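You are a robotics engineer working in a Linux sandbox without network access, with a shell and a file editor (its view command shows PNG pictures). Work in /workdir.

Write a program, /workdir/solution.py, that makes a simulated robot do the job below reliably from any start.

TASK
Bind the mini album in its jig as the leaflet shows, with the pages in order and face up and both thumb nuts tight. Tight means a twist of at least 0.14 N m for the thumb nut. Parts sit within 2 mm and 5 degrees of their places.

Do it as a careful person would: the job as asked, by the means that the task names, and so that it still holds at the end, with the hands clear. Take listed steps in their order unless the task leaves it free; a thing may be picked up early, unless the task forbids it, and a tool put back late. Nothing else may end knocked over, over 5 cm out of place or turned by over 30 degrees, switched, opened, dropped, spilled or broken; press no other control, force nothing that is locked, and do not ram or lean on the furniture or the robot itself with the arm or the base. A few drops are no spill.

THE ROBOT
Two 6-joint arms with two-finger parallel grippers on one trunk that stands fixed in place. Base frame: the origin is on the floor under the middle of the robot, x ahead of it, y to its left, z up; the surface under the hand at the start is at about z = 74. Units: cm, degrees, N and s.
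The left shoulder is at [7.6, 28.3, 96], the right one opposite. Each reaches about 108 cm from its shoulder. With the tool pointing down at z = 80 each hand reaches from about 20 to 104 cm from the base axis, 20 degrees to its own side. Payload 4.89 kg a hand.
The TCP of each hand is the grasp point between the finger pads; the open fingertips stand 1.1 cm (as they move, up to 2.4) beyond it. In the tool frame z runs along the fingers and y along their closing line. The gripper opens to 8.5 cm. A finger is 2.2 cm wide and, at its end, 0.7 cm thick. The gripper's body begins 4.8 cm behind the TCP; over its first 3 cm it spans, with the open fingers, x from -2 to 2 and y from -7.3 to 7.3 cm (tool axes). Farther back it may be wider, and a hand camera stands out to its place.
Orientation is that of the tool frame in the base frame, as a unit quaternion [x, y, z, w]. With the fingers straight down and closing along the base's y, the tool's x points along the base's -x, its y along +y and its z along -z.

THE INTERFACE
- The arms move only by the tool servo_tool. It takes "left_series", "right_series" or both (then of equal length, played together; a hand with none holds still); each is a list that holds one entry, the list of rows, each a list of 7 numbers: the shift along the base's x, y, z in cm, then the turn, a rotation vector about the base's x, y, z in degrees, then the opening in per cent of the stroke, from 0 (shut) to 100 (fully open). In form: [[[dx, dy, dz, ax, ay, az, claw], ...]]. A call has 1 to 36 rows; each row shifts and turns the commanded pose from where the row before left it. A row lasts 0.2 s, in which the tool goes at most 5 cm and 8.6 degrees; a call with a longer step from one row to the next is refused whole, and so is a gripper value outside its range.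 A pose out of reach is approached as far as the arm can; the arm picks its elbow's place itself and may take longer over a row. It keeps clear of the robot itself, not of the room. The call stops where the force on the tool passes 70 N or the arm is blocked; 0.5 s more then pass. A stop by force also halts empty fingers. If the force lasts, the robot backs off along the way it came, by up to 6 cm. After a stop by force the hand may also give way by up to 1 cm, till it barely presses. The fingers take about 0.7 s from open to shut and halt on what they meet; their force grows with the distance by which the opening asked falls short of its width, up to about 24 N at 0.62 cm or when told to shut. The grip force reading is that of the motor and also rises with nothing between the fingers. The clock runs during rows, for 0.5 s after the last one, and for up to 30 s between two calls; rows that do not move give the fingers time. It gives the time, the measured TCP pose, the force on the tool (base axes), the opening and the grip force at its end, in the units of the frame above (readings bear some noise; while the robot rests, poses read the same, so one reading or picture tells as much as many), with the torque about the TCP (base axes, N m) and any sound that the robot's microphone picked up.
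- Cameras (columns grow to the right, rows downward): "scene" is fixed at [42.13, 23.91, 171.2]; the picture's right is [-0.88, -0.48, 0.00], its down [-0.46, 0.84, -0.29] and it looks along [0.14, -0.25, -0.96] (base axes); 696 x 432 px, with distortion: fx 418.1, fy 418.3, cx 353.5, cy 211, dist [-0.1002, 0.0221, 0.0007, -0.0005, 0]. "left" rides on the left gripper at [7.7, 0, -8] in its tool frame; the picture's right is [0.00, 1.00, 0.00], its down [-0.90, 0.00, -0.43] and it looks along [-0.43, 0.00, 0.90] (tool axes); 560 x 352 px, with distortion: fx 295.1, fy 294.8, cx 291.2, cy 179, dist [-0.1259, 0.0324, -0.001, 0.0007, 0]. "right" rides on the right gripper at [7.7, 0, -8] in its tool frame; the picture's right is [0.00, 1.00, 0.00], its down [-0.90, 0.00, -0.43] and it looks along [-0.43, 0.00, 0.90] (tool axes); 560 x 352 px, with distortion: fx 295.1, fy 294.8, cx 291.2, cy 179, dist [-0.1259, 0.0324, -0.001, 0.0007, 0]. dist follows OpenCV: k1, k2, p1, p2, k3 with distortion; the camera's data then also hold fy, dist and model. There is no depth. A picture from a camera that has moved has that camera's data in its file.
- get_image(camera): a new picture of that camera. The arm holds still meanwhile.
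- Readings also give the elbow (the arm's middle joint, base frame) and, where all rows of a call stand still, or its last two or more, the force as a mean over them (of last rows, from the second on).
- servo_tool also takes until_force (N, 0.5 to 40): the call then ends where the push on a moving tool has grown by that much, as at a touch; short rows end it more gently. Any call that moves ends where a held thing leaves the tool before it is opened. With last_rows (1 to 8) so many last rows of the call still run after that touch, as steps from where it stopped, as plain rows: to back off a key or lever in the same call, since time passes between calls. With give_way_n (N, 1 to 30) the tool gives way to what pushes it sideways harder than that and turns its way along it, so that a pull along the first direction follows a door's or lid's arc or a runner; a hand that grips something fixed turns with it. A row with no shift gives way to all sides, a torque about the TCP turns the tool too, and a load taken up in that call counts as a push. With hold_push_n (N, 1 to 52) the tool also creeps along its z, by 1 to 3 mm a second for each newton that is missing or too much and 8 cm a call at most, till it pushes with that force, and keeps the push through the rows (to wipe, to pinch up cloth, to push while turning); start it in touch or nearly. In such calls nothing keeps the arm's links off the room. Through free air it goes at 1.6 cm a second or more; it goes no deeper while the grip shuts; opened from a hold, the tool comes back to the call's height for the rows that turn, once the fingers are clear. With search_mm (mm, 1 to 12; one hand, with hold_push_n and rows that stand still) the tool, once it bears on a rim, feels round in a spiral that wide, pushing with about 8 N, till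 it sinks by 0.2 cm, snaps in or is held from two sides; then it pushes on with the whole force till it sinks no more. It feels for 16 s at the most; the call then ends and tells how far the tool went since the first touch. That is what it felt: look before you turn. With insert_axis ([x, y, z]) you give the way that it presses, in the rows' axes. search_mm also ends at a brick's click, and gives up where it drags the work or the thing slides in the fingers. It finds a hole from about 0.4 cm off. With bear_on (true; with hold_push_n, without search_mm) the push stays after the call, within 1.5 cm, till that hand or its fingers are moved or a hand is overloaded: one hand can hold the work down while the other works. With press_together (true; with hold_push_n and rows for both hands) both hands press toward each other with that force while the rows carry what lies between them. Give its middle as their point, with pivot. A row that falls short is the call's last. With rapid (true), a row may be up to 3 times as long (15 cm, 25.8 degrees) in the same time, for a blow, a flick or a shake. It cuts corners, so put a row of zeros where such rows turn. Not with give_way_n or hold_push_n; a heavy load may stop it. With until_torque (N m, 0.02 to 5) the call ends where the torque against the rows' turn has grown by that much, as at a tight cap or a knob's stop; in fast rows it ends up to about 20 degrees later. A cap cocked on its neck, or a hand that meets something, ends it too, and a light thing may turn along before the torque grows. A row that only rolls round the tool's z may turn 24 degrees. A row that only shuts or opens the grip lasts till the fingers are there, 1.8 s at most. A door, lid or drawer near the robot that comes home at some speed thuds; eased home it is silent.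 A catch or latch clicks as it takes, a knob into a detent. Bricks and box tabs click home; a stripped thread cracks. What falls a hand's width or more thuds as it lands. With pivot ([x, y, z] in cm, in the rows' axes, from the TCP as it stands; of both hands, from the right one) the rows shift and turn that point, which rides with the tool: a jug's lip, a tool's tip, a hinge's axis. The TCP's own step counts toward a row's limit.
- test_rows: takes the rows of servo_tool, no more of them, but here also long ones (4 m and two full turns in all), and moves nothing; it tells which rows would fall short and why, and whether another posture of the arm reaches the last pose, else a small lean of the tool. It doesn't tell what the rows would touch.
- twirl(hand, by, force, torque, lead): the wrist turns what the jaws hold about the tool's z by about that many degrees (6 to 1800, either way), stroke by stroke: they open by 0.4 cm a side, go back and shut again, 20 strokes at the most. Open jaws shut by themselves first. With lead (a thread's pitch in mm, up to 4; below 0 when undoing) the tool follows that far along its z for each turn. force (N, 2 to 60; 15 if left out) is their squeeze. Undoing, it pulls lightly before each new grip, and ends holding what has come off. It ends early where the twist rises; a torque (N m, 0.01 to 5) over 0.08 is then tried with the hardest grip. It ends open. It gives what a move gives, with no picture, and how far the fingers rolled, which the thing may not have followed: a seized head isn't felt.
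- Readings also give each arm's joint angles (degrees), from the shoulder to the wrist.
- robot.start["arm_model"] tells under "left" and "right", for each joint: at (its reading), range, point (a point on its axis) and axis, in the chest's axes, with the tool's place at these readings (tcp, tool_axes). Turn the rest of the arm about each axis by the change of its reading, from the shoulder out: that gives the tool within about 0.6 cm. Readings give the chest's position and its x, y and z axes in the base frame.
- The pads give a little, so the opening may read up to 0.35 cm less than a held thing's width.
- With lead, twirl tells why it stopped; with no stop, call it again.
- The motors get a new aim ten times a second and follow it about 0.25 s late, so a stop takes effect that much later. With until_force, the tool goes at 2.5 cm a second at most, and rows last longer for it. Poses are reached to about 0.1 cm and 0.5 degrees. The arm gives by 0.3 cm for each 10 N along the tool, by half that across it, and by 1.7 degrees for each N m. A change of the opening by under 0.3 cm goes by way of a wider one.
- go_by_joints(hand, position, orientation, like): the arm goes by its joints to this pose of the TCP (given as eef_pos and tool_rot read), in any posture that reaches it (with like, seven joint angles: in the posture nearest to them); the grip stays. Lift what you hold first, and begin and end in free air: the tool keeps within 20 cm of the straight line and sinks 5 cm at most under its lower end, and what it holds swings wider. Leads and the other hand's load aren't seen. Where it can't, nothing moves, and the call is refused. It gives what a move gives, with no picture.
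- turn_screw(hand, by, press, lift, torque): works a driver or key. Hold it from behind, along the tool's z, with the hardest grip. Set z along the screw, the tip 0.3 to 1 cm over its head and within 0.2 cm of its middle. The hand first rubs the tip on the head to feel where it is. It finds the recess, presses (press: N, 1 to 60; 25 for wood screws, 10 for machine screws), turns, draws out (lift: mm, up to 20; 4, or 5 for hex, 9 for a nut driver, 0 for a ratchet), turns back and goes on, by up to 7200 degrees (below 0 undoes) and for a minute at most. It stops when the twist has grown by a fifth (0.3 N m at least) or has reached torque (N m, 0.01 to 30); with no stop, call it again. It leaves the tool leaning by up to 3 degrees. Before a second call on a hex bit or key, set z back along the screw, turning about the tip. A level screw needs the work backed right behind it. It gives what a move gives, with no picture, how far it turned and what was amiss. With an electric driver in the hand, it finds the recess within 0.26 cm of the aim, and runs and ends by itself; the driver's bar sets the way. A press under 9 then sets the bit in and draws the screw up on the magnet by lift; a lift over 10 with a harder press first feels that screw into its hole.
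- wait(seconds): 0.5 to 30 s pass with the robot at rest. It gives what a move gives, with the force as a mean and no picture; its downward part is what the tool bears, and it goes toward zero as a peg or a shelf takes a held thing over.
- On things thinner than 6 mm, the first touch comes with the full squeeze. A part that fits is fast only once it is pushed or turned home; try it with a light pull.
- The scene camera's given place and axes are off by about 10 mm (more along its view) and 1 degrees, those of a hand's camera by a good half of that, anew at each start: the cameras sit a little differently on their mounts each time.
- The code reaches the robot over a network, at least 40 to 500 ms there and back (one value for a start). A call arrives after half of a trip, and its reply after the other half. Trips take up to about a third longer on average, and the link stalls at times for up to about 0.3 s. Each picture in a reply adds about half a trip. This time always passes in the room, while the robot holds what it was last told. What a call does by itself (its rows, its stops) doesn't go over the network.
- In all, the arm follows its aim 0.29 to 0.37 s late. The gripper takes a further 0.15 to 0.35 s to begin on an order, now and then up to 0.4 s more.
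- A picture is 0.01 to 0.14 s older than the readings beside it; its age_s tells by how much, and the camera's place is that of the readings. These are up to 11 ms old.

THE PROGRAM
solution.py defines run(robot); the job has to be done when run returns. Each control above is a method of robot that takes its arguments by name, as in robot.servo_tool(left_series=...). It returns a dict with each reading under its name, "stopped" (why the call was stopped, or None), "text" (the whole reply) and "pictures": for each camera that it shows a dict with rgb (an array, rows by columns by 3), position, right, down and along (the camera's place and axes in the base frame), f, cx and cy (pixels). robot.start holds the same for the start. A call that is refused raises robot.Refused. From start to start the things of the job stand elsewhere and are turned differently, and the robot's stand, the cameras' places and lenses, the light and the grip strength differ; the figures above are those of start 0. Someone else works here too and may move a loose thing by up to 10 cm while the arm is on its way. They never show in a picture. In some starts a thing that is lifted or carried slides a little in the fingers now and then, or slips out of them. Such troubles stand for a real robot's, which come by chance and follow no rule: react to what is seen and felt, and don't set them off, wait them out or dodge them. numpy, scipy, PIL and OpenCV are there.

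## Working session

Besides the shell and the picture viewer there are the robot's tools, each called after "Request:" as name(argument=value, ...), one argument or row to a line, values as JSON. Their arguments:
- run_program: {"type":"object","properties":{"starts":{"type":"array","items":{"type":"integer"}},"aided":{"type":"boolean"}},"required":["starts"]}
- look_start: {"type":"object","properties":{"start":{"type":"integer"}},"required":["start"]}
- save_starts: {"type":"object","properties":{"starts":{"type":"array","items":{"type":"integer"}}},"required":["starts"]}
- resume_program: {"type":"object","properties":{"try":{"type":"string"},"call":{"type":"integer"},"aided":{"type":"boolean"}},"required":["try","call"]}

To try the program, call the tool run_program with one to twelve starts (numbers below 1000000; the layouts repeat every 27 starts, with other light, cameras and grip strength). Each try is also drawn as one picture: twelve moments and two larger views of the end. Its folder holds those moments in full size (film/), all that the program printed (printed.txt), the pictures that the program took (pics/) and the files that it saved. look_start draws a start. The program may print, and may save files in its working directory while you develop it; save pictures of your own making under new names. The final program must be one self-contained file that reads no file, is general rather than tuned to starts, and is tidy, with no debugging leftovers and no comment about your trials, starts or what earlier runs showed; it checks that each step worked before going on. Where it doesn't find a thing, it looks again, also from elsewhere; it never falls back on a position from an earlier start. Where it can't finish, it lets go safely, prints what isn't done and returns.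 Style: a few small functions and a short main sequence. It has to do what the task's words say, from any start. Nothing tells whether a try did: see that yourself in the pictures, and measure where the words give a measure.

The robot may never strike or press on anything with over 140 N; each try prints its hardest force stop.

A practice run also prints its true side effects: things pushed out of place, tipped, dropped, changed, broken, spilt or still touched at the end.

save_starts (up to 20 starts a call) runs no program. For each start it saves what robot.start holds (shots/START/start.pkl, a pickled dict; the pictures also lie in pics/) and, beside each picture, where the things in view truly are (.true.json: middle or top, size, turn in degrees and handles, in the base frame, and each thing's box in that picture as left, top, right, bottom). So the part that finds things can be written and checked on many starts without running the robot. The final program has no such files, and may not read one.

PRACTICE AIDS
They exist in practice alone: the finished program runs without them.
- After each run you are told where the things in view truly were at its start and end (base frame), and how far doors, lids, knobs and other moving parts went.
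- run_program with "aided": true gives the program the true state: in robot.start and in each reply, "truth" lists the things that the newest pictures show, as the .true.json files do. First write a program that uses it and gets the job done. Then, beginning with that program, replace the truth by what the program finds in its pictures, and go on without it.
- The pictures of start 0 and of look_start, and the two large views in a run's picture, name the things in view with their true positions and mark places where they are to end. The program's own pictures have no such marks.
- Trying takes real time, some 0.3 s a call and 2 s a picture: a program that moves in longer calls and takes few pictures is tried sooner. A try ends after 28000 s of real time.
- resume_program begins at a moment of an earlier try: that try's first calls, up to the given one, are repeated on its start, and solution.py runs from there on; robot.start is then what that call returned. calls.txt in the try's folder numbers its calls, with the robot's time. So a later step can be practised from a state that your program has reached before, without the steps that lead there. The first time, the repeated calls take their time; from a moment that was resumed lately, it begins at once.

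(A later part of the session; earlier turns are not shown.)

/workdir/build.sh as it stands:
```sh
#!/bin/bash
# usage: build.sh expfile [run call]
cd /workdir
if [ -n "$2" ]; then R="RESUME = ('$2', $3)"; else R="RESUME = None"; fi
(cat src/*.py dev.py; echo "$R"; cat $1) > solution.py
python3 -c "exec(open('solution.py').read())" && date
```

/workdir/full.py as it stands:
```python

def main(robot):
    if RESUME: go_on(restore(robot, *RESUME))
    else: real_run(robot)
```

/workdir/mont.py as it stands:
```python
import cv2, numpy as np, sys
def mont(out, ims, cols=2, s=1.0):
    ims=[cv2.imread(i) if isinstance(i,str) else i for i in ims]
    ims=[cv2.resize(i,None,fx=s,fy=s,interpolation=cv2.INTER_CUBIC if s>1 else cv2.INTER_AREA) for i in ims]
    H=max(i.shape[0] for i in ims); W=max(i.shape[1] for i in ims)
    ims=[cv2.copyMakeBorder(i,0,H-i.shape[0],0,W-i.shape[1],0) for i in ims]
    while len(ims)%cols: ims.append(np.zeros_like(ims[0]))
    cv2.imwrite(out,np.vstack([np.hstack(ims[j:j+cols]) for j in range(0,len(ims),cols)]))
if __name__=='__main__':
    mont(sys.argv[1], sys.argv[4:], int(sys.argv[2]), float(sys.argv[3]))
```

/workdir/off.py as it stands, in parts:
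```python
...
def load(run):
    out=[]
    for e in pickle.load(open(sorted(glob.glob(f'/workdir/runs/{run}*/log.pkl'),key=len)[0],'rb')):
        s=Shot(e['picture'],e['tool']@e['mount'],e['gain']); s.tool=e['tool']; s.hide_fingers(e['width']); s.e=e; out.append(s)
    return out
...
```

Request:
run_program(
  starts=[40,41,42,43,44,45,46,47,48,49,50,51],
)

```text
start 40: the program ran to its end; ended at 615 s after 356 calls; force stops 0; side effects: none; picture: runs/036_start40/film.png
truly, at the start (base frame, cm): album page middle [66.1, -18.7, 75.4], turned -112.0 degrees; spacer strip middle [88.0, 28.2, 75.3], turned -66.0 degrees; album page middle [81.3, 25.2, 75.4], turned -66.0 degrees; spacer strip middle [82.3, -25.1, 75.3], turned -112.0 degrees; album page middle [65.9, 18.5, 75.4], turned -66.0 degrees; spacer strip middle [87.3, -27.1, 75.3], turned -112.0 degrees; album page middle [73.6, 21.9, 75.3], turned -66.0 degrees; album cover middle [74.4, -22.0, 75.3], turned -112.0 degrees; thumb nut middle [87.7, -0.8, 74.7], turned -33.0 degrees; thumb nut middle [90.9, 6.2, 74.7], turned 141.0 degrees; album back board middle [76.1, -2.0, 76.8], turned -90.0 degrees; ribbed rest middle [76.3, -22.7, 74.6], turned -112.0 degrees; ribbed rest middle [76.3, 23.0, 74.6], turned -66.0 degrees
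truly, at the end (base frame, cm): album page middle [76.2, -2.0, 75.7], turned -89.0 degrees; album page middle [76.2, -2.0, 76.2], turned -90.0 degrees; album page middle [76.2, -1.9, 76.7], turned -90.0 degrees; album cover middle [76.1, -1.9, 77.4], turned -90.0 degrees; thumb nut middle [78.0, -5.8, 78.2], turned -76.0 degrees; thumb nut middle [78.0, 1.8, 78.2], turned 147.0 degrees; ribbed rest middle [76.3, 23.0, 74.6], turned -66.0 degrees; ribbed rest middle [76.3, -22.7, 74.6], turned -112.0 degrees; clock tower middle [66.7, -69.0, 76.0], turned -90.0 degrees; house roof middle [78.7, -65.5, 77.9], turned -90.0 degrees
The album is bound and both thumb nuts are tight.

start 41: the program ran to its end; ended at 592 s after 325 calls; force stops 0; side effects: none; picture: runs/036_start41/film.png
truly, at the start (base frame, cm): album page middle [70.0, -18.0, 75.4], turned -95.0 degrees; spacer strip middle [97.6, 32.3, 75.3], turned -81.0 degrees; album page middle [90.4, 31.1, 75.4], turned -81.0 degrees; spacer strip middle [87.4, -19.6, 75.3], turned -95.0 degrees; album page middle [73.8, 28.4, 75.4], turned -81.0 degrees; spacer strip middle [92.7, -20.1, 75.3], turned -95.0 degrees; album page middle [82.1, 29.8, 75.3], turned -81.0 degrees; album cover middle [79.0, -18.8, 75.3], turned -95.0 degrees; thumb nut middle [99.6, 7.1, 74.7], turned -111.0 degrees; thumb nut middle [62.3, -3.2, 74.7], turned -19.0 degrees; ribbed rest middle [81.0, -19.0, 74.6], turned -95.0 degrees; album back board middle [81.1, 3.0, 76.8], turned -90.0 degrees; ribbed rest middle [84.9, 30.2, 74.6], turned -81.0 degrees
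truly, at the end (base frame, cm): album page middle [81.2, 2.9, 75.7], turned -90.0 degrees; album page middle [81.2, 2.9, 76.2], turned -90.0 degrees; album page middle [81.2, 3.0, 76.7], turned -90.0 degrees; album cover middle [81.1, 3.0, 77.4], turned -90.0 degrees; thumb nut middle [83.0, 6.8, 78.2], turned -116.0 degrees; thumb nut middle [83.0, -0.8, 78.2], turned -75.0 degrees; ribbed rest middle [84.9, 30.2, 74.6], turned -81.0 degrees; clock tower middle [71.7, -64.0, 76.0], turned -90.0 degrees; ribbed rest middle [81.0, -19.0, 74.6], turned -95.0 degrees; house roof middle [83.7, -60.5, 77.9], turned -90.0 degrees
The album is bound and both thumb nuts are tight.

start 42: the program ran to its end; ended at 601 s after 308 calls; force stops 0; side effects: none; picture: runs/036_start42/film.png
truly, at the start (base frame, cm): album page middle [74.2, -33.6, 75.4], turned -64.0 degrees; spacer strip middle [103.2, 24.6, 75.3], turned -94.0 degrees; album page middle [95.9, 25.1, 75.4], turned -94.0 degrees; spacer strip middle [90.0, -26.1, 75.3], turned -64.0 degrees; album page middle [79.1, 26.4, 75.4], turned -94.0 degrees; spacer strip middle [94.7, -23.8, 75.3], turned -64.0 degrees; album page middle [87.5, 25.8, 75.3], turned -94.0 degrees; album cover middle [82.3, -29.7, 75.3], turned -64.0 degrees; thumb nut middle [79.8, 10.8, 74.7], turned -28.0 degrees; thumb nut middle [68.2, -2.4, 74.7], turned 89.0 degrees; ribbed rest middle [84.1, -28.9, 74.6], turned -64.0 degrees
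truly, at the end (base frame, cm): album page middle [86.1, -2.0, 75.7], turned -90.0 degrees; album page middle [86.2, -2.0, 76.2], turned -89.0 degrees; album page middle [86.1, -2.0, 76.7], turned -90.0 degrees; album cover middle [86.1, -2.0, 77.4], turned -90.0 degrees; thumb nut middle [88.0, 1.8, 78.2], turned -26.0 degrees; thumb nut middle [88.0, -5.8, 78.2], turned 39.0 degrees; ribbed rest middle [84.1, -28.9, 74.6], turned -64.0 degrees
The album is bound and both thumb nuts are tight.

start 43: the program ran to its end; ended at 666 s after 351 calls; force stops 0; side effects: none; picture: runs/036_start43/film.png
truly, at the start (base frame, cm): album page middle [72.8, -21.7, 75.4], turned -109.0 degrees; spacer strip middle [103.8, 28.5, 75.3], turned -82.0 degrees; album page middle [96.5, 27.4, 75.4], turned -82.0 degrees; spacer strip middle [89.3, -27.5, 75.3], turned -109.0 degrees; album page middle [79.9, 25.0, 75.4], turned -82.0 degrees; spacer strip middle [94.3, -29.3, 75.3], turned -109.0 degrees; album page middle [88.2, 26.2, 75.3], turned -82.0 degrees; album cover middle [81.3, -24.7, 75.3], turned -109.0 degrees; thumb nut middle [73.4, -5.7, 74.7], turned 146.0 degrees; thumb nut middle [95.7, 6.0, 74.7], turned 44.0 degrees; ribbed rest middle [83.2, -25.3, 74.6], turned -109.0 degrees; album back board middle [86.1, 3.0, 76.8], turned -90.0 degrees
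truly, at the end (base frame, cm): album page middle [86.2, 3.0, 75.7], turned -89.0 degrees; album page middle [86.2, 3.0, 76.2], turned -89.0 degrees; album page middle [86.2, 3.0, 76.7], turned -90.0 degrees; album cover middle [86.1, 3.0, 77.4], turned -89.0 degrees; thumb nut middle [88.0, -0.8, 78.2], turned 101.0 degrees; thumb nut middle [88.0, 6.8, 78.2], turned 47.0 degrees; ribbed rest middle [83.2, -25.3, 74.6], turned -109.0 degrees; clock tower middle [76.7, -64.0, 76.0], turned -90.0 degrees
The album is bound and both thumb nuts are tight.

start 44: the program ran to its end; ended at 635 s after 384 calls; force stops 0; side effects: none; picture: runs/036_start44/film.png
truly, at the start (base frame, cm): album page middle [70.3, -21.6, 75.4], turned -114.0 degrees; spacer strip middle [87.3, 29.2, 75.3], turned -76.0 degrees; album page middle [80.3, 27.4, 75.4], turned -76.0 degrees; spacer strip middle [86.3, -28.7, 75.3], turned -114.0 degrees; album page middle [64.0, 23.2, 75.4], turned -76.0 degrees; spacer strip middle [91.1, -30.9, 75.3], turned -114.0 degrees; album page middle [72.1, 25.3, 75.3], turned -76.0 degrees; album cover middle [78.5, -25.3, 75.3], turned -114.0 degrees; thumb nut middle [90.1, 1.0, 74.7], turned 47.0 degrees; thumb nut middle [58.0, -20.0, 74.7], turned -45.0 degrees; ribbed rest middle [74.9, 26.0, 74.6], turned -76.0 degrees; album back board middle [76.1, -2.0, 76.8], turned -90.0 degrees; ribbed rest middle [80.3, -26.1, 74.6], turned -114.0 degrees
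truly, at the end (base frame, cm): album page middle [76.2, -2.0, 75.7], turned -90.0 degrees; album page middle [76.2, -2.0, 76.2], turned -90.0 degrees; album page middle [76.3, -1.9, 76.7], turned -90.0 degrees; album cover middle [76.2, -2.0, 77.4], turned -90.0 degrees; thumb nut middle [78.0, 1.8, 78.2], turned 60.0 degrees; thumb nut middle [78.0, -5.8, 78.2], turned -87.0 degrees; ribbed rest middle [74.9, 26.0, 74.6], turned -76.0 degrees; ribbed rest middle [80.3, -26.1, 74.6], turned -114.0 degrees; clock tower middle [66.7, -69.0, 76.0], turned -90.0 degrees; house roof middle [78.7, -65.5, 77.9], turned -90.0 degrees
The album is bound and both thumb nuts are tight.

start 45: the program ran to its end; ended at 577 s after 319 calls; force stops 0; side effects: none; picture: runs/036_start45/film.png
truly, at the start (base frame, cm): album page middle [74.9, -22.0, 75.4], turned -94.0 degrees; spacer strip middle [100.9, 21.8, 75.3], turned -92.0 degrees; album page middle [93.6, 22.1, 75.4], turned -92.0 degrees; spacer strip middle [92.3, -23.0, 75.3], turned -94.0 degrees; album page middle [76.8, 22.8, 75.4], turned -92.0 degrees; spacer strip middle [97.6, -23.4, 75.3], turned -94.0 degrees; album page middle [85.2, 22.4, 75.3], turned -92.0 degrees; album cover middle [83.8, -22.5, 75.3], turned -94.0 degrees; thumb nut middle [75.3, -10.2, 74.7], turned 107.0 degrees; thumb nut middle [96.1, -2.2, 74.7], turned -17.0 degrees; clock tower middle [76.7, -69.0, 76.0], turned -90.0 degrees
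truly, at the end (base frame, cm): album cover middle [86.1, -2.0, 77.5], turned -91.0 degrees; thumb nut middle [88.0, -5.8, 78.4], turned 127.0 degrees; thumb nut middle [88.0, 1.8, 78.4], turned 47.0 degrees; ribbed rest middle [85.8, -22.6, 74.6], turned -94.0 degrees; ribbed rest middle [88.1, 22.3, 74.6], turned -92.0 degrees
The album is bound and both thumb nuts are tight.

start 46: the program ran to its end; ended at 709 s after 295 calls; force stops 0; side effects: none; picture: runs/036_start46/film.png
truly, at the start (base frame, cm): album page middle [70.4, -30.7, 75.4], turned -78.0 degrees; spacer strip middle [93.3, 19.7, 75.3], turned -110.0 degrees; album page middle [86.4, 22.1, 75.4], turned -110.0 degrees; spacer strip middle [87.5, -27.1, 75.3], turned -78.0 degrees; album page middle [70.6, 27.9, 75.4], turned -110.0 degrees; spacer strip middle [92.7, -26.0, 75.3], turned -78.0 degrees; album page middle [78.5, 25.0, 75.3], turned -110.0 degrees; album cover middle [79.2, -28.8, 75.3], turned -78.0 degrees; thumb nut middle [82.1, -14.8, 74.7], turned -51.0 degrees; thumb nut middle [68.4, -13.9, 74.7], turned 69.0 degrees; ribbed rest middle [81.2, 24.0, 74.6], turned -110.0 degrees; album back board middle [81.1, -2.0, 76.8], turned -90.0 degrees; ribbed rest middle [81.1, -28.4, 74.6], turned -78.0 degrees
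truly, at the end (base frame, cm): album page middle [81.2, -2.0, 75.7], turned -90.0 degrees; album page middle [81.2, -2.0, 76.2], turned -90.0 degrees; spacer strip middle [87.5, -27.1, 75.3], turned -78.0 degrees; album page middle [80.1, -1.6, 76.7], turned -88.0 degrees; spacer strip middle [83.1, -2.0, 76.4], turned -90.0 degrees; album page middle [78.5, 25.0, 75.3], turned -110.0 degrees; album cover middle [79.2, -28.8, 75.3], turned -78.0 degrees; thumb nut middle [82.1, -14.8, 74.7], turned -51.0 degrees; thumb nut middle [68.4, -13.9, 74.7], turned 69.0 degrees; ribbed rest middle [81.1, -28.4, 74.6], turned -78.0 degrees; ribbed rest middle [81.2, 24.0, 74.6], turned -110.0 degrees; clock tower middle [71.7, -69.0, 76.0], turned -90.0 degrees
Stopped because no loose blue page was found. Not done: blue page, spacer strip, pink page, cover, thumb nut, thumb nut.

start 47: the program ran to its end; ended at 609 s after 312 calls; force stops 0; side effects: none; picture: runs/036_start47/film.png
truly, at the start (base frame, cm): album page middle [63.4, -20.9, 75.4], turned -90.0 degrees; spacer strip middle [89.0, 18.1, 75.3], turned -106.0 degrees; album page middle [82.0, 20.1, 75.4], turned -106.0 degrees; spacer strip middle [80.9, -21.0, 75.3], turned -90.0 degrees; album page middle [65.8, 24.7, 75.4], turned -106.0 degrees; spacer strip middle [86.2, -21.0, 75.3], turned -90.0 degrees; album page middle [73.9, 22.4, 75.3], turned -106.0 degrees; album cover middle [72.4, -21.0, 75.3], turned -90.0 degrees; thumb nut middle [89.4, 6.2, 74.7], turned 152.0 degrees; thumb nut middle [60.6, 4.3, 74.7], turned 35.0 degrees; ribbed rest middle [76.7, 21.6, 74.6], turned -106.0 degrees; ribbed rest middle [74.4, -21.0, 74.6], turned -90.0 degrees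; album back board middle [71.1, 3.0, 76.8], turned -90.0 degrees
truly, at the end (base frame, cm): album page middle [71.2, 3.0, 75.7], turned -90.0 degrees; album page middle [71.2, 3.0, 76.2], turned -90.0 degrees; album page middle [71.2, 3.1, 76.7], turned -90.0 degrees; spacer strip middle [73.0, 3.0, 76.4], turned -90.0 degrees; album cover middle [71.1, 3.0, 77.4], turned -90.0 degrees; thumb nut middle [73.0, 6.8, 78.2], turned 150.0 degrees; thumb nut middle [73.0, -0.8, 78.2], turned 50.0 degrees; ribbed rest middle [74.4, -21.0, 74.6], turned -90.0 degrees; ribbed rest middle [76.7, 21.6, 74.6], turned -106.0 degrees; clock tower middle [61.7, -64.0, 76.0], turned -90.0 degrees; house roof middle [73.7, -60.5, 77.9], turned -90.0 degrees; tower spire middle [60.2, -72.5, 76.5], turned -90.0 degrees; album back board middle [71.1, 3.0, 76.8], turned -90.0 degrees
The album is bound and both thumb nuts are tight.

start 48: the program ran to its end; ended at 627 s after 329 calls; force stops 0; side effects: none; picture: runs/036_start48/film.png
truly, at the start (base frame, cm): album page middle [61.1, -26.7, 75.4], turned -96.0 degrees; spacer strip middle [89.7, 27.8, 75.3], turned -74.0 degrees; album page middle [82.7, 25.9, 75.4], turned -74.0 degrees; spacer strip middle [78.5, -28.4, 75.3], turned -96.0 degrees; album page middle [66.5, 21.3, 75.4], turned -74.0 degrees; spacer strip middle [83.8, -28.9, 75.3], turned -96.0 degrees; album page middle [74.6, 23.6, 75.3], turned -74.0 degrees; album cover middle [70.0, -27.6, 75.3], turned -96.0 degrees; thumb nut middle [92.0, -5.4, 74.7], turned 98.0 degrees; thumb nut middle [88.8, 5.6, 74.7], turned -54.0 degrees; ribbed rest middle [72.0, -27.8, 74.6], turned -96.0 degrees; album back board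 middle [76.1, -2.0, 76.8], turned -90.0 degrees; ribbed rest middle [77.4, 24.4, 74.6], turned -74.0 degrees
truly, at the end (base frame, cm): album page middle [76.2, -2.0, 75.7], turned -90.0 degrees; album page middle [76.2, -2.0, 76.2], turned -90.0 degrees; album page middle [76.2, -2.0, 76.7], turned -89.0 degrees; album cover middle [76.1, -2.0, 77.4], turned -90.0 degrees; thumb nut middle [78.0, -5.8, 78.2], turned 53.0 degrees; thumb nut middle [78.0, 1.8, 78.2], turned -53.0 degrees; ribbed rest middle [72.0, -27.8, 74.6], turned -96.0 degrees; ribbed rest middle [77.4, 24.4, 74.6], turned -74.0 degrees; clock tower middle [66.7, -69.0, 76.0], turned -90.0 degrees; house roof middle [78.7, -65.5, 77.9], turned -90.0 degrees
The album is bound and both thumb nuts are tight.

start 49: the program ran to its end; ended at 687 s after 359 calls; force stops 0; side effects: none; picture: runs/036_start49/film.png
truly, at the start (base frame, cm): album page middle [69.1, -22.9, 75.4], turned -93.0 degrees; spacer strip middle [95.4, 29.8, 75.3], turned -90.0 degrees; album page middle [88.1, 29.7, 75.4], turned -90.0 degrees; spacer strip middle [86.6, -23.9, 75.3], turned -93.0 degrees; album page middle [71.3, 29.7, 75.4], turned -90.0 degrees; spacer strip middle [91.9, -24.2, 75.3], turned -93.0 degrees; album page middle [79.7, 29.7, 75.3], turned -90.0 degrees; album cover middle [78.1, -23.4, 75.3], turned -93.0 degrees; thumb nut middle [71.2, 13.5, 74.7], turned -137.0 degrees; thumb nut middle [92.8, 3.7, 74.7], turned -37.0 degrees; ribbed rest middle [80.1, -23.5, 74.6], turned -93.0 degrees; album back board middle [81.1, 3.0, 76.8], turned -90.0 degrees; ribbed rest middle [82.6, 29.7, 74.6], turned -90.0 degrees
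truly, at the end (base frame, cm): album page middle [81.2, 3.0, 75.7], turned -90.0 degrees; album page middle [81.2, 3.0, 76.2], turned -91.0 degrees; album page middle [81.2, 3.0, 76.7], turned -90.0 degrees; album cover middle [81.1, 3.0, 77.4], turned -91.0 degrees; thumb nut middle [83.0, -0.8, 78.2], turned -128.0 degrees; thumb nut middle [83.0, 6.7, 78.2], turned -43.0 degrees; ribbed rest middle [80.1, -23.5, 74.6], turned -93.0 degrees; ribbed rest middle [82.6, 29.7, 74.6], turned -90.0 degrees; clock tower middle [71.7, -64.0, 76.0], turned -90.0 degrees; house roof middle [83.7, -60.5, 77.9], turned -90.0 degrees
The album is bound and both thumb nuts are tight.

start 50: the program ran to its end; ended at 702 s after 328 calls; force stops 0; side effects: none; picture: runs/036_start50/film.png
truly, at the start (base frame, cm): album page middle [79.5, -19.9, 75.4], turned -90.0 degrees; spacer strip middle [100.0, 30.1, 75.3], turned -107.0 degrees; album page middle [93.0, 32.2, 75.4], turned -107.0 degrees; spacer strip middle [97.0, -20.0, 75.3], turned -90.0 degrees; album page middle [76.9, 37.1, 75.4], turned -107.0 degrees; spacer strip middle [102.3, -20.0, 75.3], turned -90.0 degrees; album page middle [85.0, 34.7, 75.3], turned -107.0 degrees; album cover middle [88.5, -19.9, 75.3], turned -90.0 degrees; thumb nut middle [69.7, 9.8, 74.7], turned 46.0 degrees; thumb nut middle [78.5, -7.0, 74.7], turned 79.0 degrees; ribbed rest middle [87.7, 33.8, 74.6], turned -107.0 degrees
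truly, at the end (base frame, cm): album page middle [86.2, 8.0, 75.7], turned -90.0 degrees; album page middle [86.2, 8.0, 76.2], turned -90.0 degrees; album page middle [86.2, 8.0, 76.7], turned -90.0 degrees; album cover middle [86.1, 8.0, 77.4], turned -90.0 degrees; thumb nut middle [88.0, 4.2, 78.2], turned 59.0 degrees; thumb nut middle [88.0, 11.8, 78.2], turned 94.0 degrees; clock tower middle [76.7, -59.0, 76.0], turned -90.0 degrees; ribbed rest middle [87.7, 33.8, 74.6], turned -107.0 degrees; tower spire middle [75.2, -67.5, 76.5], turned -90.0 degrees
The album is bound and both thumb nuts are tight.

start 51: the program ran to its end; ended at 588 s after 319 calls; force stops 0; side effects: none; picture: runs/036_start51/film.png
truly, at the start (base frame, cm): album page middle [75.1, -22.1, 75.4], turned -88.0 degrees; spacer strip middle [96.3, 30.5, 75.3], turned -76.0 degrees; album page middle [89.3, 28.8, 75.4], turned -76.0 degrees; spacer strip middle [92.6, -21.6, 75.3], turned -88.0 degrees; album page middle [73.0, 24.6, 75.4], turned -76.0 degrees; spacer strip middle [97.9, -21.5, 75.3], turned -88.0 degrees; album page middle [81.1, 26.7, 75.3], turned -76.0 degrees; album cover middle [84.1, -21.9, 75.3], turned -88.0 degrees; thumb nut middle [71.2, -7.3, 74.7], turned -169.0 degrees; thumb nut middle [99.6, -7.9, 74.7], turned -13.0 degrees
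truly, at the end (base frame, cm): album page middle [81.1, 3.0, 75.7], turned -90.0 degrees; album page middle [81.1, 3.0, 76.2], turned -90.0 degrees; album page middle [81.1, 3.1, 76.7], turned -90.0 degrees; album cover middle [81.0, 3.0, 77.4], turned -90.0 degrees; thumb nut middle [83.0, -0.8, 78.2], turned 146.0 degrees; thumb nut middle [83.0, 6.8, 78.2], turned 1.0 degrees; ribbed rest middle [83.9, 27.4, 74.6], turned -76.0 degrees; clock tower middle [71.7, -64.0, 76.0], turned -90.0 degrees; ribbed rest middle [86.1, -21.8, 74.6], turned -88.0 degrees; house roof middle [83.7, -60.5, 77.9], turned -90.0 degrees
The album is bound and both thumb nuts are tight.
```

View /workdir/runs/036_start45/film.png

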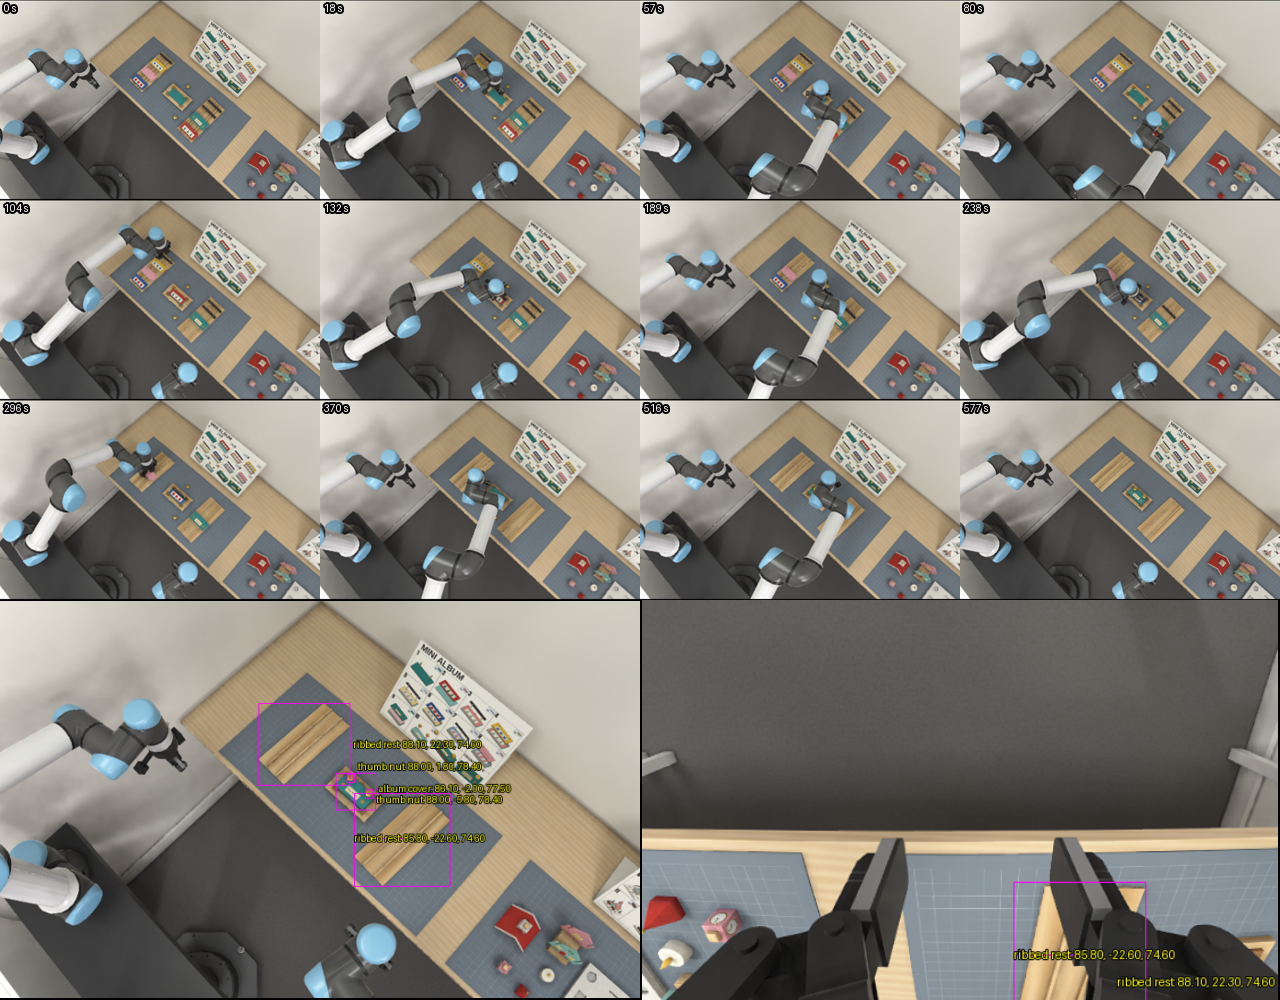

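```bash
cd /workdir; ls runs/036_start45/pics | grep png | tr '\n' ' '; echo; ls runs/036_start46/pics | grep png | tr '\n' ' '; cat t8.py; cat off.py
```

```text
000_left.png 000_right.png 000_scene.png 001_scene.png 005_left.png 007_left.png 010_left.png 012_left.png 015_left.png 017_left.png 020_left.png 022_left.png 025_left.png 027_left.png 031_right.png 034_right.png 036_right.png 039_right.png 041_right.png 044_right.png 046_right.png 049_right.png 051_right.png 054_right.png 056_right.png 066_right.png 074_right.png 078_left.png 089_left.png 103_left.png 106_left.png 114_left.png 127_left.png 130_right.png 139_right.png 148_right.png 151_left.png 159_left.png 171_left.png 174_right.png 184_right.png 197_right.png 201_left.png 203_left.png 211_left.png 220_left.png 223_right.png 232_right.png 246_right.png 248_right.png 250_right.png 264_left.png 266_left.png 282_left.png 310_left.png 312_left.png 315_right.png 317_right.png 333_right.png 354_right.png 
000_left.png 000_right.png 000_scene.png 001_scene.png 005_left.png 007_left.png 010_left.png 012_left.png 015_left.png 017_left.png 020_left.png 022_left.png 025_left.png 027_left.png 032_right.png 034_right.png 037_right.png 039_right.png 042_right.png 044_right.png 047_right.png 049_right.png 052_right.png 054_right.png 057_right.png 067_right.png 082_right.png 086_left.png 095_left.png 114_left.png 116_left.png 126_left.png 137_left.png 141_right.png 149_right.png 162_right.png 165_left.png 178_left.png 183_left.png 185_left.png 189_right.png 191_right.png 194_right.png 196_right.png 198_right.png 202_left.png 205_right.png 208_right.png 210_right.png 212_right.png 215_right.png 218_left.png 221_right.png 224_right.png 226_right.png 228_right.png 231_left.png 235_right.png 237_right.png 240_left.png 244_right.png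 247_left.png 250_right.png 252_right.png 255_right.png 258_left.png 261_right.png 264_right.png 266_right.png 268_right.png 270_right.png 274_left.png 277_right.png 279_right.png 281_right.png 283_right.png 286_right.png 289_left.png 292_right.png 294_right.png 297_right.png 299_right.png 302_left.png 305_right.png 307_right.png 311_left.png 314_right.png 316_right.png 318_right.png 321_left.png 325_right.png 327_right.png 329_right.png 331_right.png 333_right.png 337_left.png 340_right.png 342_right.png from off import *
# usage: t8.py out run:idx,idx ...   or run:list
ims=[]
for a in sys.argv[2:]:
    r,ix=a.split(':'); L=load(r)
    if ix.startswith('l'):
        lo,hi=(map(int,ix[1:].split('-')) if len(ix)>1 else (20,999))
        print(r,' '.join('%d%s%s'%(i,{'locate_flat':'L','look_at_stack':'S','overview':'o','in_hand':'H'}.get(s.e['who'],'?'),''.join('!' for n in s.e.get('notes',[]) if n.startswith('x DROP'))+''.join('g' for n in s.e.get('notes',[]) if n.startswith('lean'))+''.join('s' for n in s.e.get('notes',[]) if n.startswith('x ways'))) for i,s in enumerate(L) if lo<=i<hi and s.e['who']!='overview'))
        continue
    for i in map(int,ix.split(',')):
        im=L[i].picture['rgb'][...,::-1].copy(); cv2.putText(im,'%s #%d'%(r[-7:],i),(3,14),0,0.5,(0,255,255),1)
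        for k,n in enumerate([n for n in L[i].e.get('notes',[]) if n.startswith(('look','lean','TROU','stack'))][:3]): cv2.putText(im,n[:75],(3,30+14*k),0,0.4,(255,255,255),1)
        ims.append(im)
if ims: mont('my/%s.png'%sys.argv[1],ims,3,1.0)
import pickle,glob,sys,time
for _f in sorted(glob.glob('/workdir/src/*.py')): exec(open(_f).read())
from mont import mont
np.set_printoptions(precision=2,suppress=True,linewidth=190)
def P(f): return '[%.2f %.2f %.2f | %.1f t%.1f]' % (*f[:3, 3], yaw_of(f), tilt_of(f))
def V(f): return '%s %s' % (f[:3, 3], rotvec_of(f))
def load(run):
    out=[]
    for e in pickle.load(open(sorted(glob.glob(f'/workdir/runs/{run}*/log.pkl'),key=len)[0],'rb')):
        s=Shot(e['picture'],e['tool']@e['mount'],e['gain']); s.tool=e['tool']; s.hide_fingers(e['width']); s.e=e; out.append(s)
    return out
def draw(s,kind=None,part=None,edges=None,k=2):
    im=cv2.resize(s.picture['rgb'][...,::-1],None,fx=k,fy=k,interpolation=cv2.INTER_CUBIC)
    for c in cv2.findContours(cv2.resize(s.hidden,None,fx=k,fy=k),cv2.RETR_EXTERNAL,cv2.CHAIN_APPROX_SIMPLE)[0]: cv2.polylines(im,[c],True,(255,0,255),1)
    if part is not None:
        for u in s.project(apply(part,outline(kind)[0])): cv2.circle(im,tuple(np.round((u+.5)*k-.5).astype(int).tolist()),1,(0,255,0),-1)
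    if edges is not None:
        for u in edges[1]: cv2.circle(im,tuple(np.round((u+.5)*k-.5).astype(int).tolist()),1,(0,0,255),-1)
    return im
```

```bash
cd /workdir; cat > pm.py <<'E'
import sys,cv2,numpy as np,glob
# pm.py out run names... [crop x0,y0,x1,y1] 
out,run=sys.argv[1:3]; names=[a for a in sys.argv[3:] if ',' not in a and not a.startswith('k')]; crop=[a for a in sys.argv[3:] if ',' in a]
k=float(([a[1:] for a in sys.argv[3:] if a.startswith('k')] or [1])[0])
ims=[]
for n in names:
    r=run
    if ':' in n: r,n=n.split(':')
    im=cv2.imread(glob.glob(f'/workdir/runs/{r}/pics/{int(n):03d}_*.png')[0])
    if crop: x0,y0,x1,y1=map(int,crop[0].split(',')); im=im[y0:y1,x0:x1]
    im=cv2.resize(im,None,fx=k,fy=k,interpolation=cv2.INTER_CUBIC); cv2.putText(im,n,(3,14),0,0.5,(0,255,255),1); ims.append(im)
c=max(1,1700//ims[0].shape[1])
while len(ims)%c: ims.append(ims[0]*0)
cv2.imwrite(f'/workdir/my/{out}.png',np.vstack([np.hstack(ims[i:i+c]) for i in range(0,len(ims),c)]))
E
python3 pm.py b1 036_start45 74 103 127 148 171 197 220 246 282 310 333 354 130,100,450,330 k1.3; python3 pm.py b2 036_start46 162 165 178 183 185 202 
```

```text
(no output)
```

View /workdir/my/b1.png

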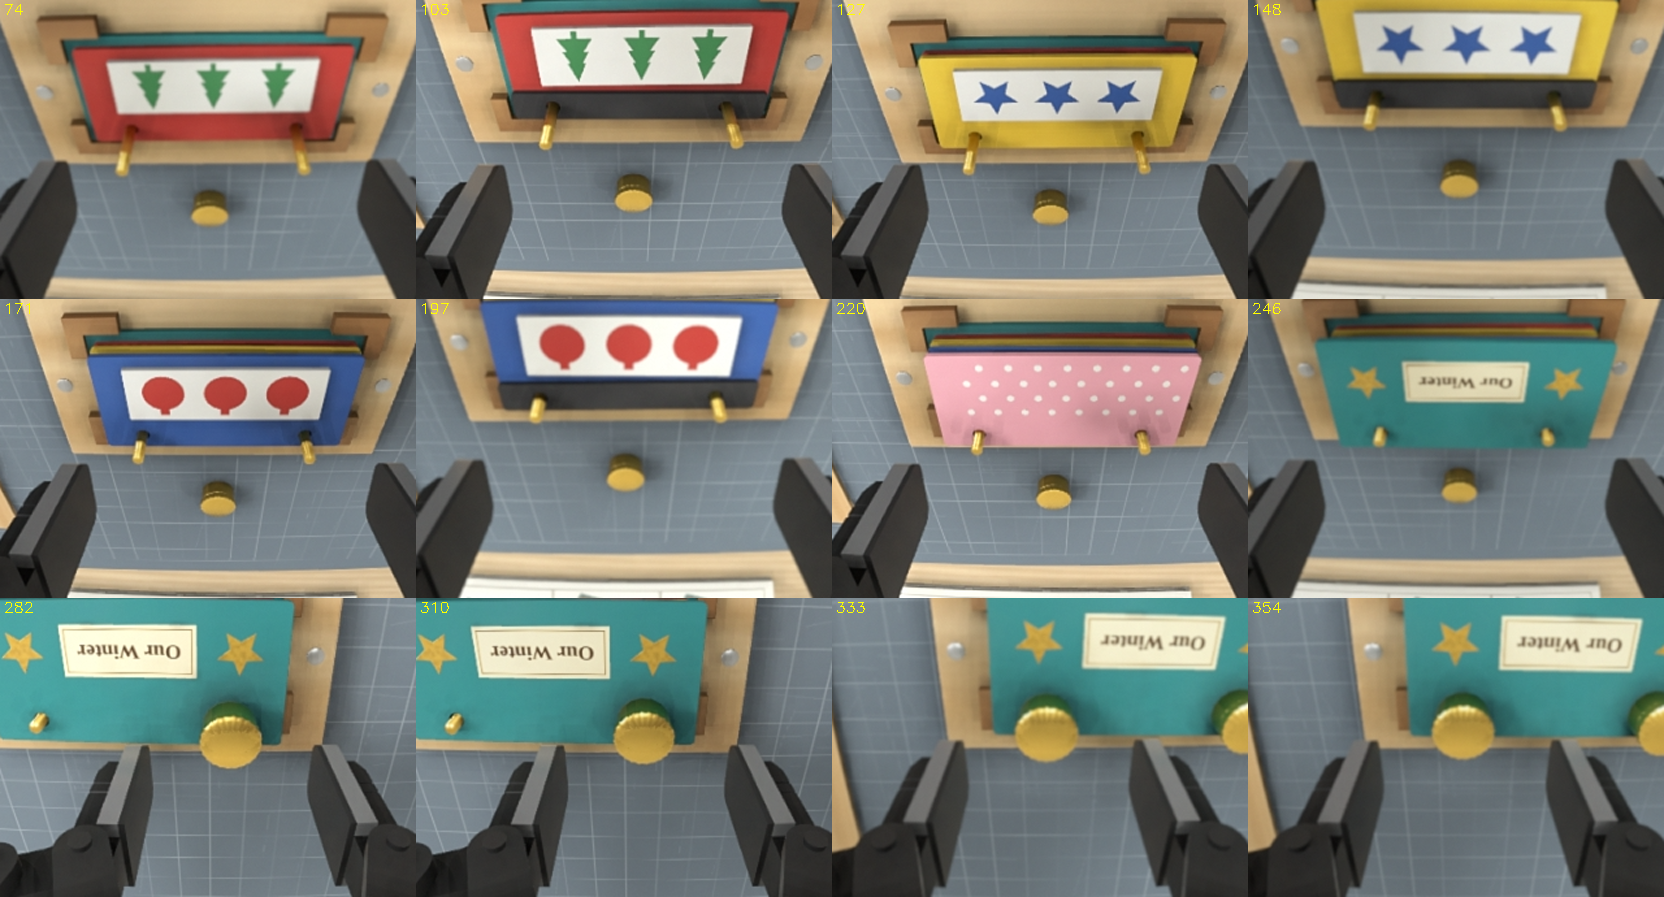

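View /workdir/my/b2.png

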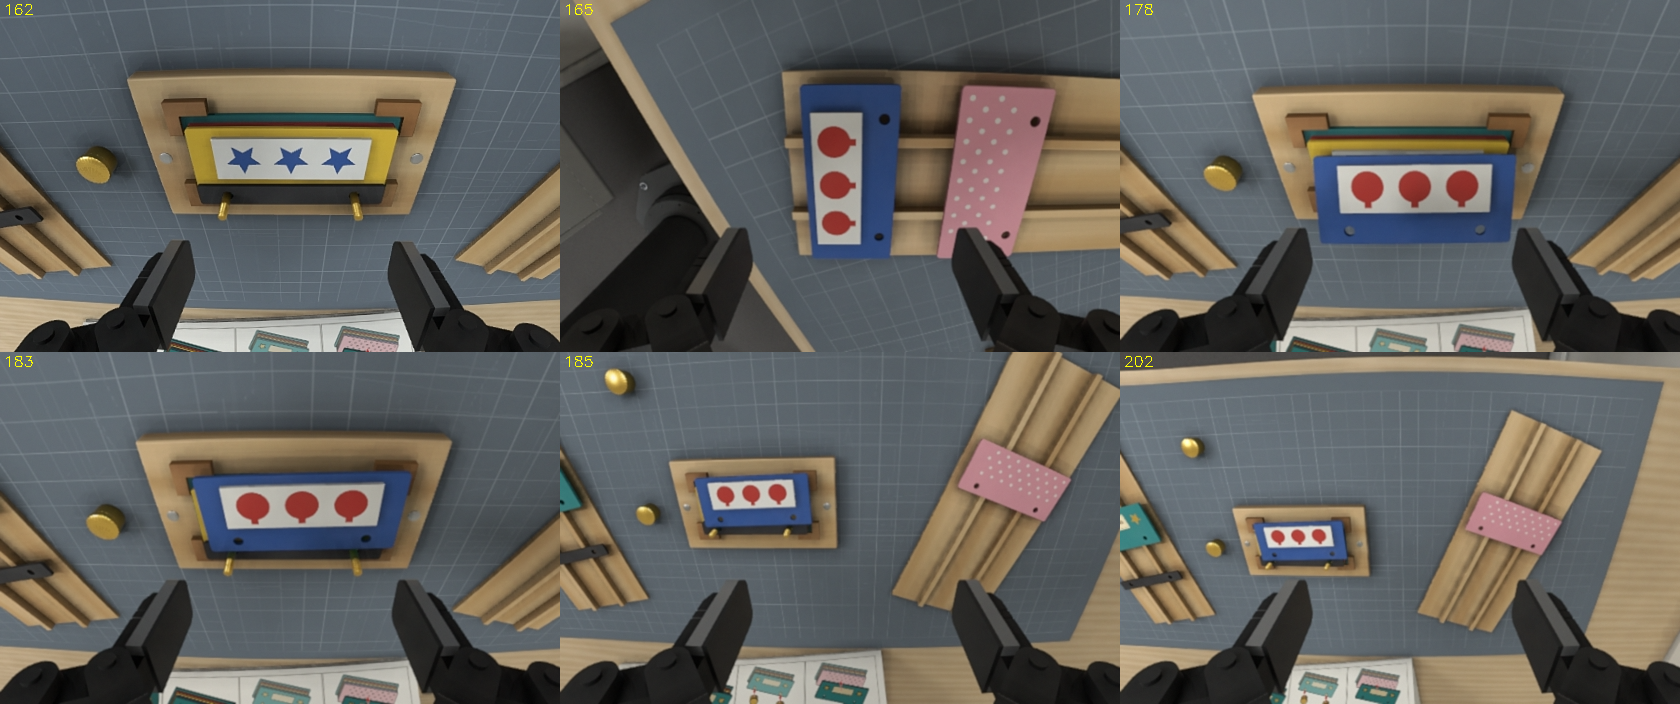

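```bash
cd /workdir; ./build.sh full.py
```

```text
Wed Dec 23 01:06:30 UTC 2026
```

Request:
run_program(
  starts=[45,46],
  aided=true,
)

```text
start 45: the program ran to its end; ended at 726 s after 363 calls; force stops 0; side effects: al back was pushed out of place; picture: runs/037_start45/film.png
truly, at the start (base frame, cm): album page middle [74.9, -22.0, 75.4], turned -94.0 degrees; spacer strip middle [100.9, 21.8, 75.3], turned -92.0 degrees; album page middle [93.6, 22.1, 75.4], turned -92.0 degrees; spacer strip middle [92.3, -23.0, 75.3], turned -94.0 degrees; album page middle [76.8, 22.8, 75.4], turned -92.0 degrees; spacer strip middle [97.6, -23.4, 75.3], turned -94.0 degrees; album page middle [85.2, 22.4, 75.3], turned -92.0 degrees; album cover middle [83.8, -22.5, 75.3], turned -94.0 degrees; thumb nut middle [75.3, -10.2, 74.7], turned 107.0 degrees; thumb nut middle [96.1, -2.2, 74.7], turned -17.0 degrees; clock tower middle [76.7, -69.0, 76.0], turned -90.0 degrees
truly, at the end (base frame, cm): album page middle [79.4, -2.2, 75.3], turned -90.0 degrees; spacer strip middle [88.8, -2.1, 75.7], turned -90.0 degrees; album page middle [85.8, -1.9, 75.6], turned -90.0 degrees; album page middle [85.9, -2.0, 76.1], turned -91.0 degrees; album page middle [85.7, -1.6, 76.5], turned -94.0 degrees; album cover middle [86.8, -1.2, 76.8], turned -112.0 degrees; thumb nut middle [87.9, 1.9, 77.7], turned -171.0 degrees; thumb nut middle [95.6, 2.4, 74.7], turned 28.0 degrees; ribbed rest middle [85.8, -22.6, 74.6], turned -94.0 degrees; ribbed rest middle [88.1, 22.3, 74.6], turned -92.0 degrees
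Stopped because a thumb nut does not get tight. Not done: thumb nut, thumb nut.

start 46: the program ran to its end; ended at 708 s after 339 calls; force stops 0; side effects: none; picture: runs/037_start46/film.png
truly, at the start (base frame, cm): album page middle [70.4, -30.7, 75.4], turned -78.0 degrees; spacer strip middle [93.3, 19.7, 75.3], turned -110.0 degrees; album page middle [86.4, 22.1, 75.4], turned -110.0 degrees; spacer strip middle [87.5, -27.1, 75.3], turned -78.0 degrees; album page middle [70.6, 27.9, 75.4], turned -110.0 degrees; spacer strip middle [92.7, -26.0, 75.3], turned -78.0 degrees; album page middle [78.5, 25.0, 75.3], turned -110.0 degrees; album cover middle [79.2, -28.8, 75.3], turned -78.0 degrees; thumb nut middle [82.1, -14.8, 74.7], turned -51.0 degrees; thumb nut middle [68.4, -13.9, 74.7], turned 69.0 degrees; ribbed rest middle [81.2, 24.0, 74.6], turned -110.0 degrees; album back board middle [81.1, -2.0, 76.8], turned -90.0 degrees; ribbed rest middle [81.1, -28.4, 74.6], turned -78.0 degrees
truly, at the end (base frame, cm): album page middle [81.2, -2.1, 75.7], turned -90.0 degrees; album page middle [81.2, -2.0, 76.2], turned -90.0 degrees; album page middle [81.2, -2.1, 76.7], turned -90.0 degrees; album page middle [81.2, -2.0, 77.1], turned -90.0 degrees; album cover middle [81.1, -2.1, 77.4], turned -89.0 degrees; thumb nut middle [83.0, 1.8, 78.2], turned -89.0 degrees; thumb nut middle [83.0, -5.8, 78.2], turned 36.0 degrees; ribbed rest middle [81.1, -28.4, 74.6], turned -78.0 degrees; ribbed rest middle [81.2, 24.0, 74.6], turned -110.0 degrees; clock tower middle [71.7, -69.0, 76.0], turned -90.0 degrees
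The album is bound and both thumb nuts are tight.
```

```bash
cd /workdir; grep -v "^above\|^look\|^stroke\|^twist" runs/037_start45/notes.txt | sed 's/: the force on the tool.*//' | cut -c1-150 | sed -n 1,75p
```

```text
mount left [-0.51  0.41 -0.02] [-0.1  -0.64  0.03] [86.11 -2.00 75.47 | -90.0 t0.0] 0.11
mount right [-0.17  0.5   0.37] [-0.68 -0.06  0.1 ] [86.10 -1.98 75.56 | -89.9 t0.0] 0.12
red page [74.85 -21.98 75.40 | -95.0 t0.0]
spacer strip [100.86 22.25 75.40 | 90.0 t0.0] [97.60 -23.48 75.40 | 85.0 t0.0] [92.35 -22.98 75.40 | 85.0 t0.0]
yellow page [93.61 22.25 75.40 | -95.0 t0.0]
blue page [76.86 22.75 75.40 | -90.0 t0.0]
pink page [85.11 22.50 75.40 | 85.0 t0.0]
cover [84.10 -22.48 75.40 | -95.0 t0.0]
thumb nut [95.86 -1.75 75.40 | 0.0 t0.0] [91.86 27.25 75.40 | 0.0 t0.0] [75.35 -10.23 75.40 | 0.0 t0.0]
MARK 43 add red page t=67 cpu=12
lean 0.0 -0.0 0 0.6
grip [ 74.9  -21.85  76.84] F [ 0.06 -0.13  0.12] w 5.18 
carried [86.26 -1.85 81.18] F [ 0.6 -0.7 -0.4] w 5.18 
held [0.04 0.02 0.05] [0.18 0.17 0.37] 0.92 [0.11 0.02 1.33] 5.18
gap 0.56 0.3 2.5
work_down 1.38 [86.15 -1.83 79.02] F [-0.1  0.4  0.3] w 5.18 stopped in row 8 (right hand)
work_down -0.01 [86.17 -1.88 77.63] F [ 0.4  0.1 -1.3] w 5.18 
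scan 0.1 0.95
MARK 63 add spacer strip t=102 cpu=12
lean -14.0 -0.0 0 0.52
touch [100.45  21.98  77.13] F [-0.4  0.8 -0.5] w 2.82 stopped in row 4 (left hand)
touch again [100.52  21.89  77.18] F [-1.  -0.7 -0.2] w 2.11 
grip [100.52  21.9   77.19] F [-0.09  0.06  1.1 ] w 1.54 
carried [87.61 -2.01 81.73] F [ 0.5 -0.2  0.2] w 1.54 
held [ 0.08  0.1  -0.07] [-0.03 -0.48  0.01] 0.76 [-0.09  0.05  1.86] 1.54
gap 1.04 14.0 4.6
work_down 0.49 [87.64 -1.95 79.29] F [ 3.6 -0.7  0.2] w 1.15 stopped in row 8 (left hand)
work_down 0.44 [87.62 -1.93 79.24] F [ 7.5 -1.4  4.9] w 1.15 
scan 0.5 0.91
stack [-0.01  0.03  0.54] [10.13 -0.24 -0.09] 0.73 0.92
work_down -0.03 [87.83 -1.91 78.52] F [ 0.4 -1.   0.2] w 0.0 
scan 0.45 0.93
stack [-0.02  0.03  0.48] [10.48 -0.14 -0.01] 0.65 0.9
MARK 92 add yellow page t=152 cpu=13
lean -0.0 -4.0 0 0.66
grip [93.63 22.13 76.79] F [ 0.06 -0.04  0.19] w 5.2 
carried [86.17 -1.96 81.27] F [ 0.1  0.1 -0.1] w 5.2 
held [-0.07  0.02  0.11] [-0.07 -0.06 -0.13] 0.92 [0.08 0.01 1.31] 5.2
gap 0.65 3.9 1.7
work_down 0.20 [86.15 -1.96 78.33] F [ 0.4 -0.2  1.9] w 5.2 stopped in row 9 (left hand)
scan -0.3 0.81
MARK 111 add spacer strip t=184 cpu=13
lean 6.0 -0.0 0 0.62
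grip [ 97.35 -23.23  77.24] F [-0.09 -0.04  0.03] w 1.52 
carried [87.7  -1.74 81.66] F [ 0.3  0.4 -0.9] w 1.52 
held [ 0.02 -0.09  0.08] [-0.09 -0.52  0.49] 0.81 [ 0.16 -0.01  1.61] 1.52
gap 1.06 6.1 3.5
work_down -0.03 [87.92 -1.81 79.19] F [-0.2 -0.1  0.6] w 1.52 
scan -0.05 0.93
MARK 132 add blue page t=218 cpu=13
lean -0.0 -4.0 0 0.66
grip [76.85 22.84 76.76] F [-0.17 -0.09  1.25] w 5.19 
carried [86.18 -1.81 81.05] F [ 0.3 -0.9  0.5] w 5.19 
held [-0.04  0.02  0.11] [ 0.34  0.07 -0.09] 0.83 [0.02 0.01 1.28] 5.19
gap 0.7 4.2 1.6
work_down 0.08 [86.2  -1.96 78.72] F [-0.4  0.3  0.1] w 5.19 
scan -0.35 0.86
MARK 153 add spacer strip t=253 cpu=14
lean 2.0 -0.0 0 0.67
grip [ 92.23 -22.99  77.26] F [-0.16  0.13 -0.09] w 1.47 
carried [87.98 -1.93 81.66] F [ 0.3 -0.6 -0.3] w 1.47 
held [ 0.   -0.03 -0.09] [0.26 0.87 0.28] 0.81 [0.03 0.02 1.79] 1.47
gap 0.77 2.3 1.5
work_down -0.07 [87.92 -1.91 79.55] F [ 0.4 -0.4 -0.7] w 1.47 
scan -0.45 0.97
MARK 173 add pink page t=285 cpu=14
lean -0.0 -4.0 0 0.66
grip [85.25 22.51 76.87] F [-0.06  0.07  0.03] w 5.2 
carried [86.16 -1.92 81.23] F [0.6 0.5 0.2] w 5.2 
held [0.01 0.05 0.11] [ 0.21  0.06 -0.2 ] 0.9 [-0.01  0.01  1.39] 5.2
gap 0.57 4.1 1.6
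work_down -0.07 [86.22 -1.9  79.06] F [ 0.6 -0.3  0.6] w 5.2 
scan -0.3 0.86
MARK 196 add cover t=325 cpu=14
lean 0.0 0.0 0 0.7
```

```bash
cd /workdir; python3 - <<'E'
from off import *
L=load('037_start45')
for i,s in enumerate(L[:34]):
    if i>=23: print(i,s.e['who'],[ (t['name'][:6],t.get('middle'),t.get('turn')) for t in (s.e['truth'] or []) if isinstance(t,dict) and abs(t['middle'][0]-87)<4 and abs(t['middle'][1]+2)<5][:5])
print(L[25].e['truth'][0])
E
ls runs/037_start45/pics | grep png | sed -n 27,36p | tr '\n' ' '
```

```text
080_right.png 084_left.png 095_left.png 109_left.png 115_left.png 117_left.png 127_left.png 137_left.png 141_right.png 149_right.png Traceback (most recent call last):
  File "<stdin>", line 4, in <module>
KeyError: 'middle'
```

```bash
cd /workdir; python3 - <<'E'
from off import *
L=load('037_start45')
print(L[25].e['truth'][0])
for i,s in enumerate(L[:34]):
    if i>=23: print(i,s.e['who'],[ (t['name'][:9],t.get('center') or t.get('centre') or t.get('top')) for t in (s.e['truth'] or []) ][:0])
E
python3 pm.py b1 037_start45 95 109 115 036_start45:89 036_start45:103 127 137 036_start45:127 130,60,450,340 k1.3
```

```text
{'name': 'album page', 'centre': [80.8, -2.1, 75.6], 'size': [11.2, 5.2, 0.5], 'yaw': -90.0, 'tilt': 23, 'foot_top_z': [74.4, 76.9]}
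23 locate_flat []
24 in_hand []
25 look_at_stack []
26 look_at_stack []
27 locate_flat []
28 in_hand []
29 look_at_stack []
30 locate_flat []
31 in_hand []
32 look_at_stack []
33 locate_flat []
```

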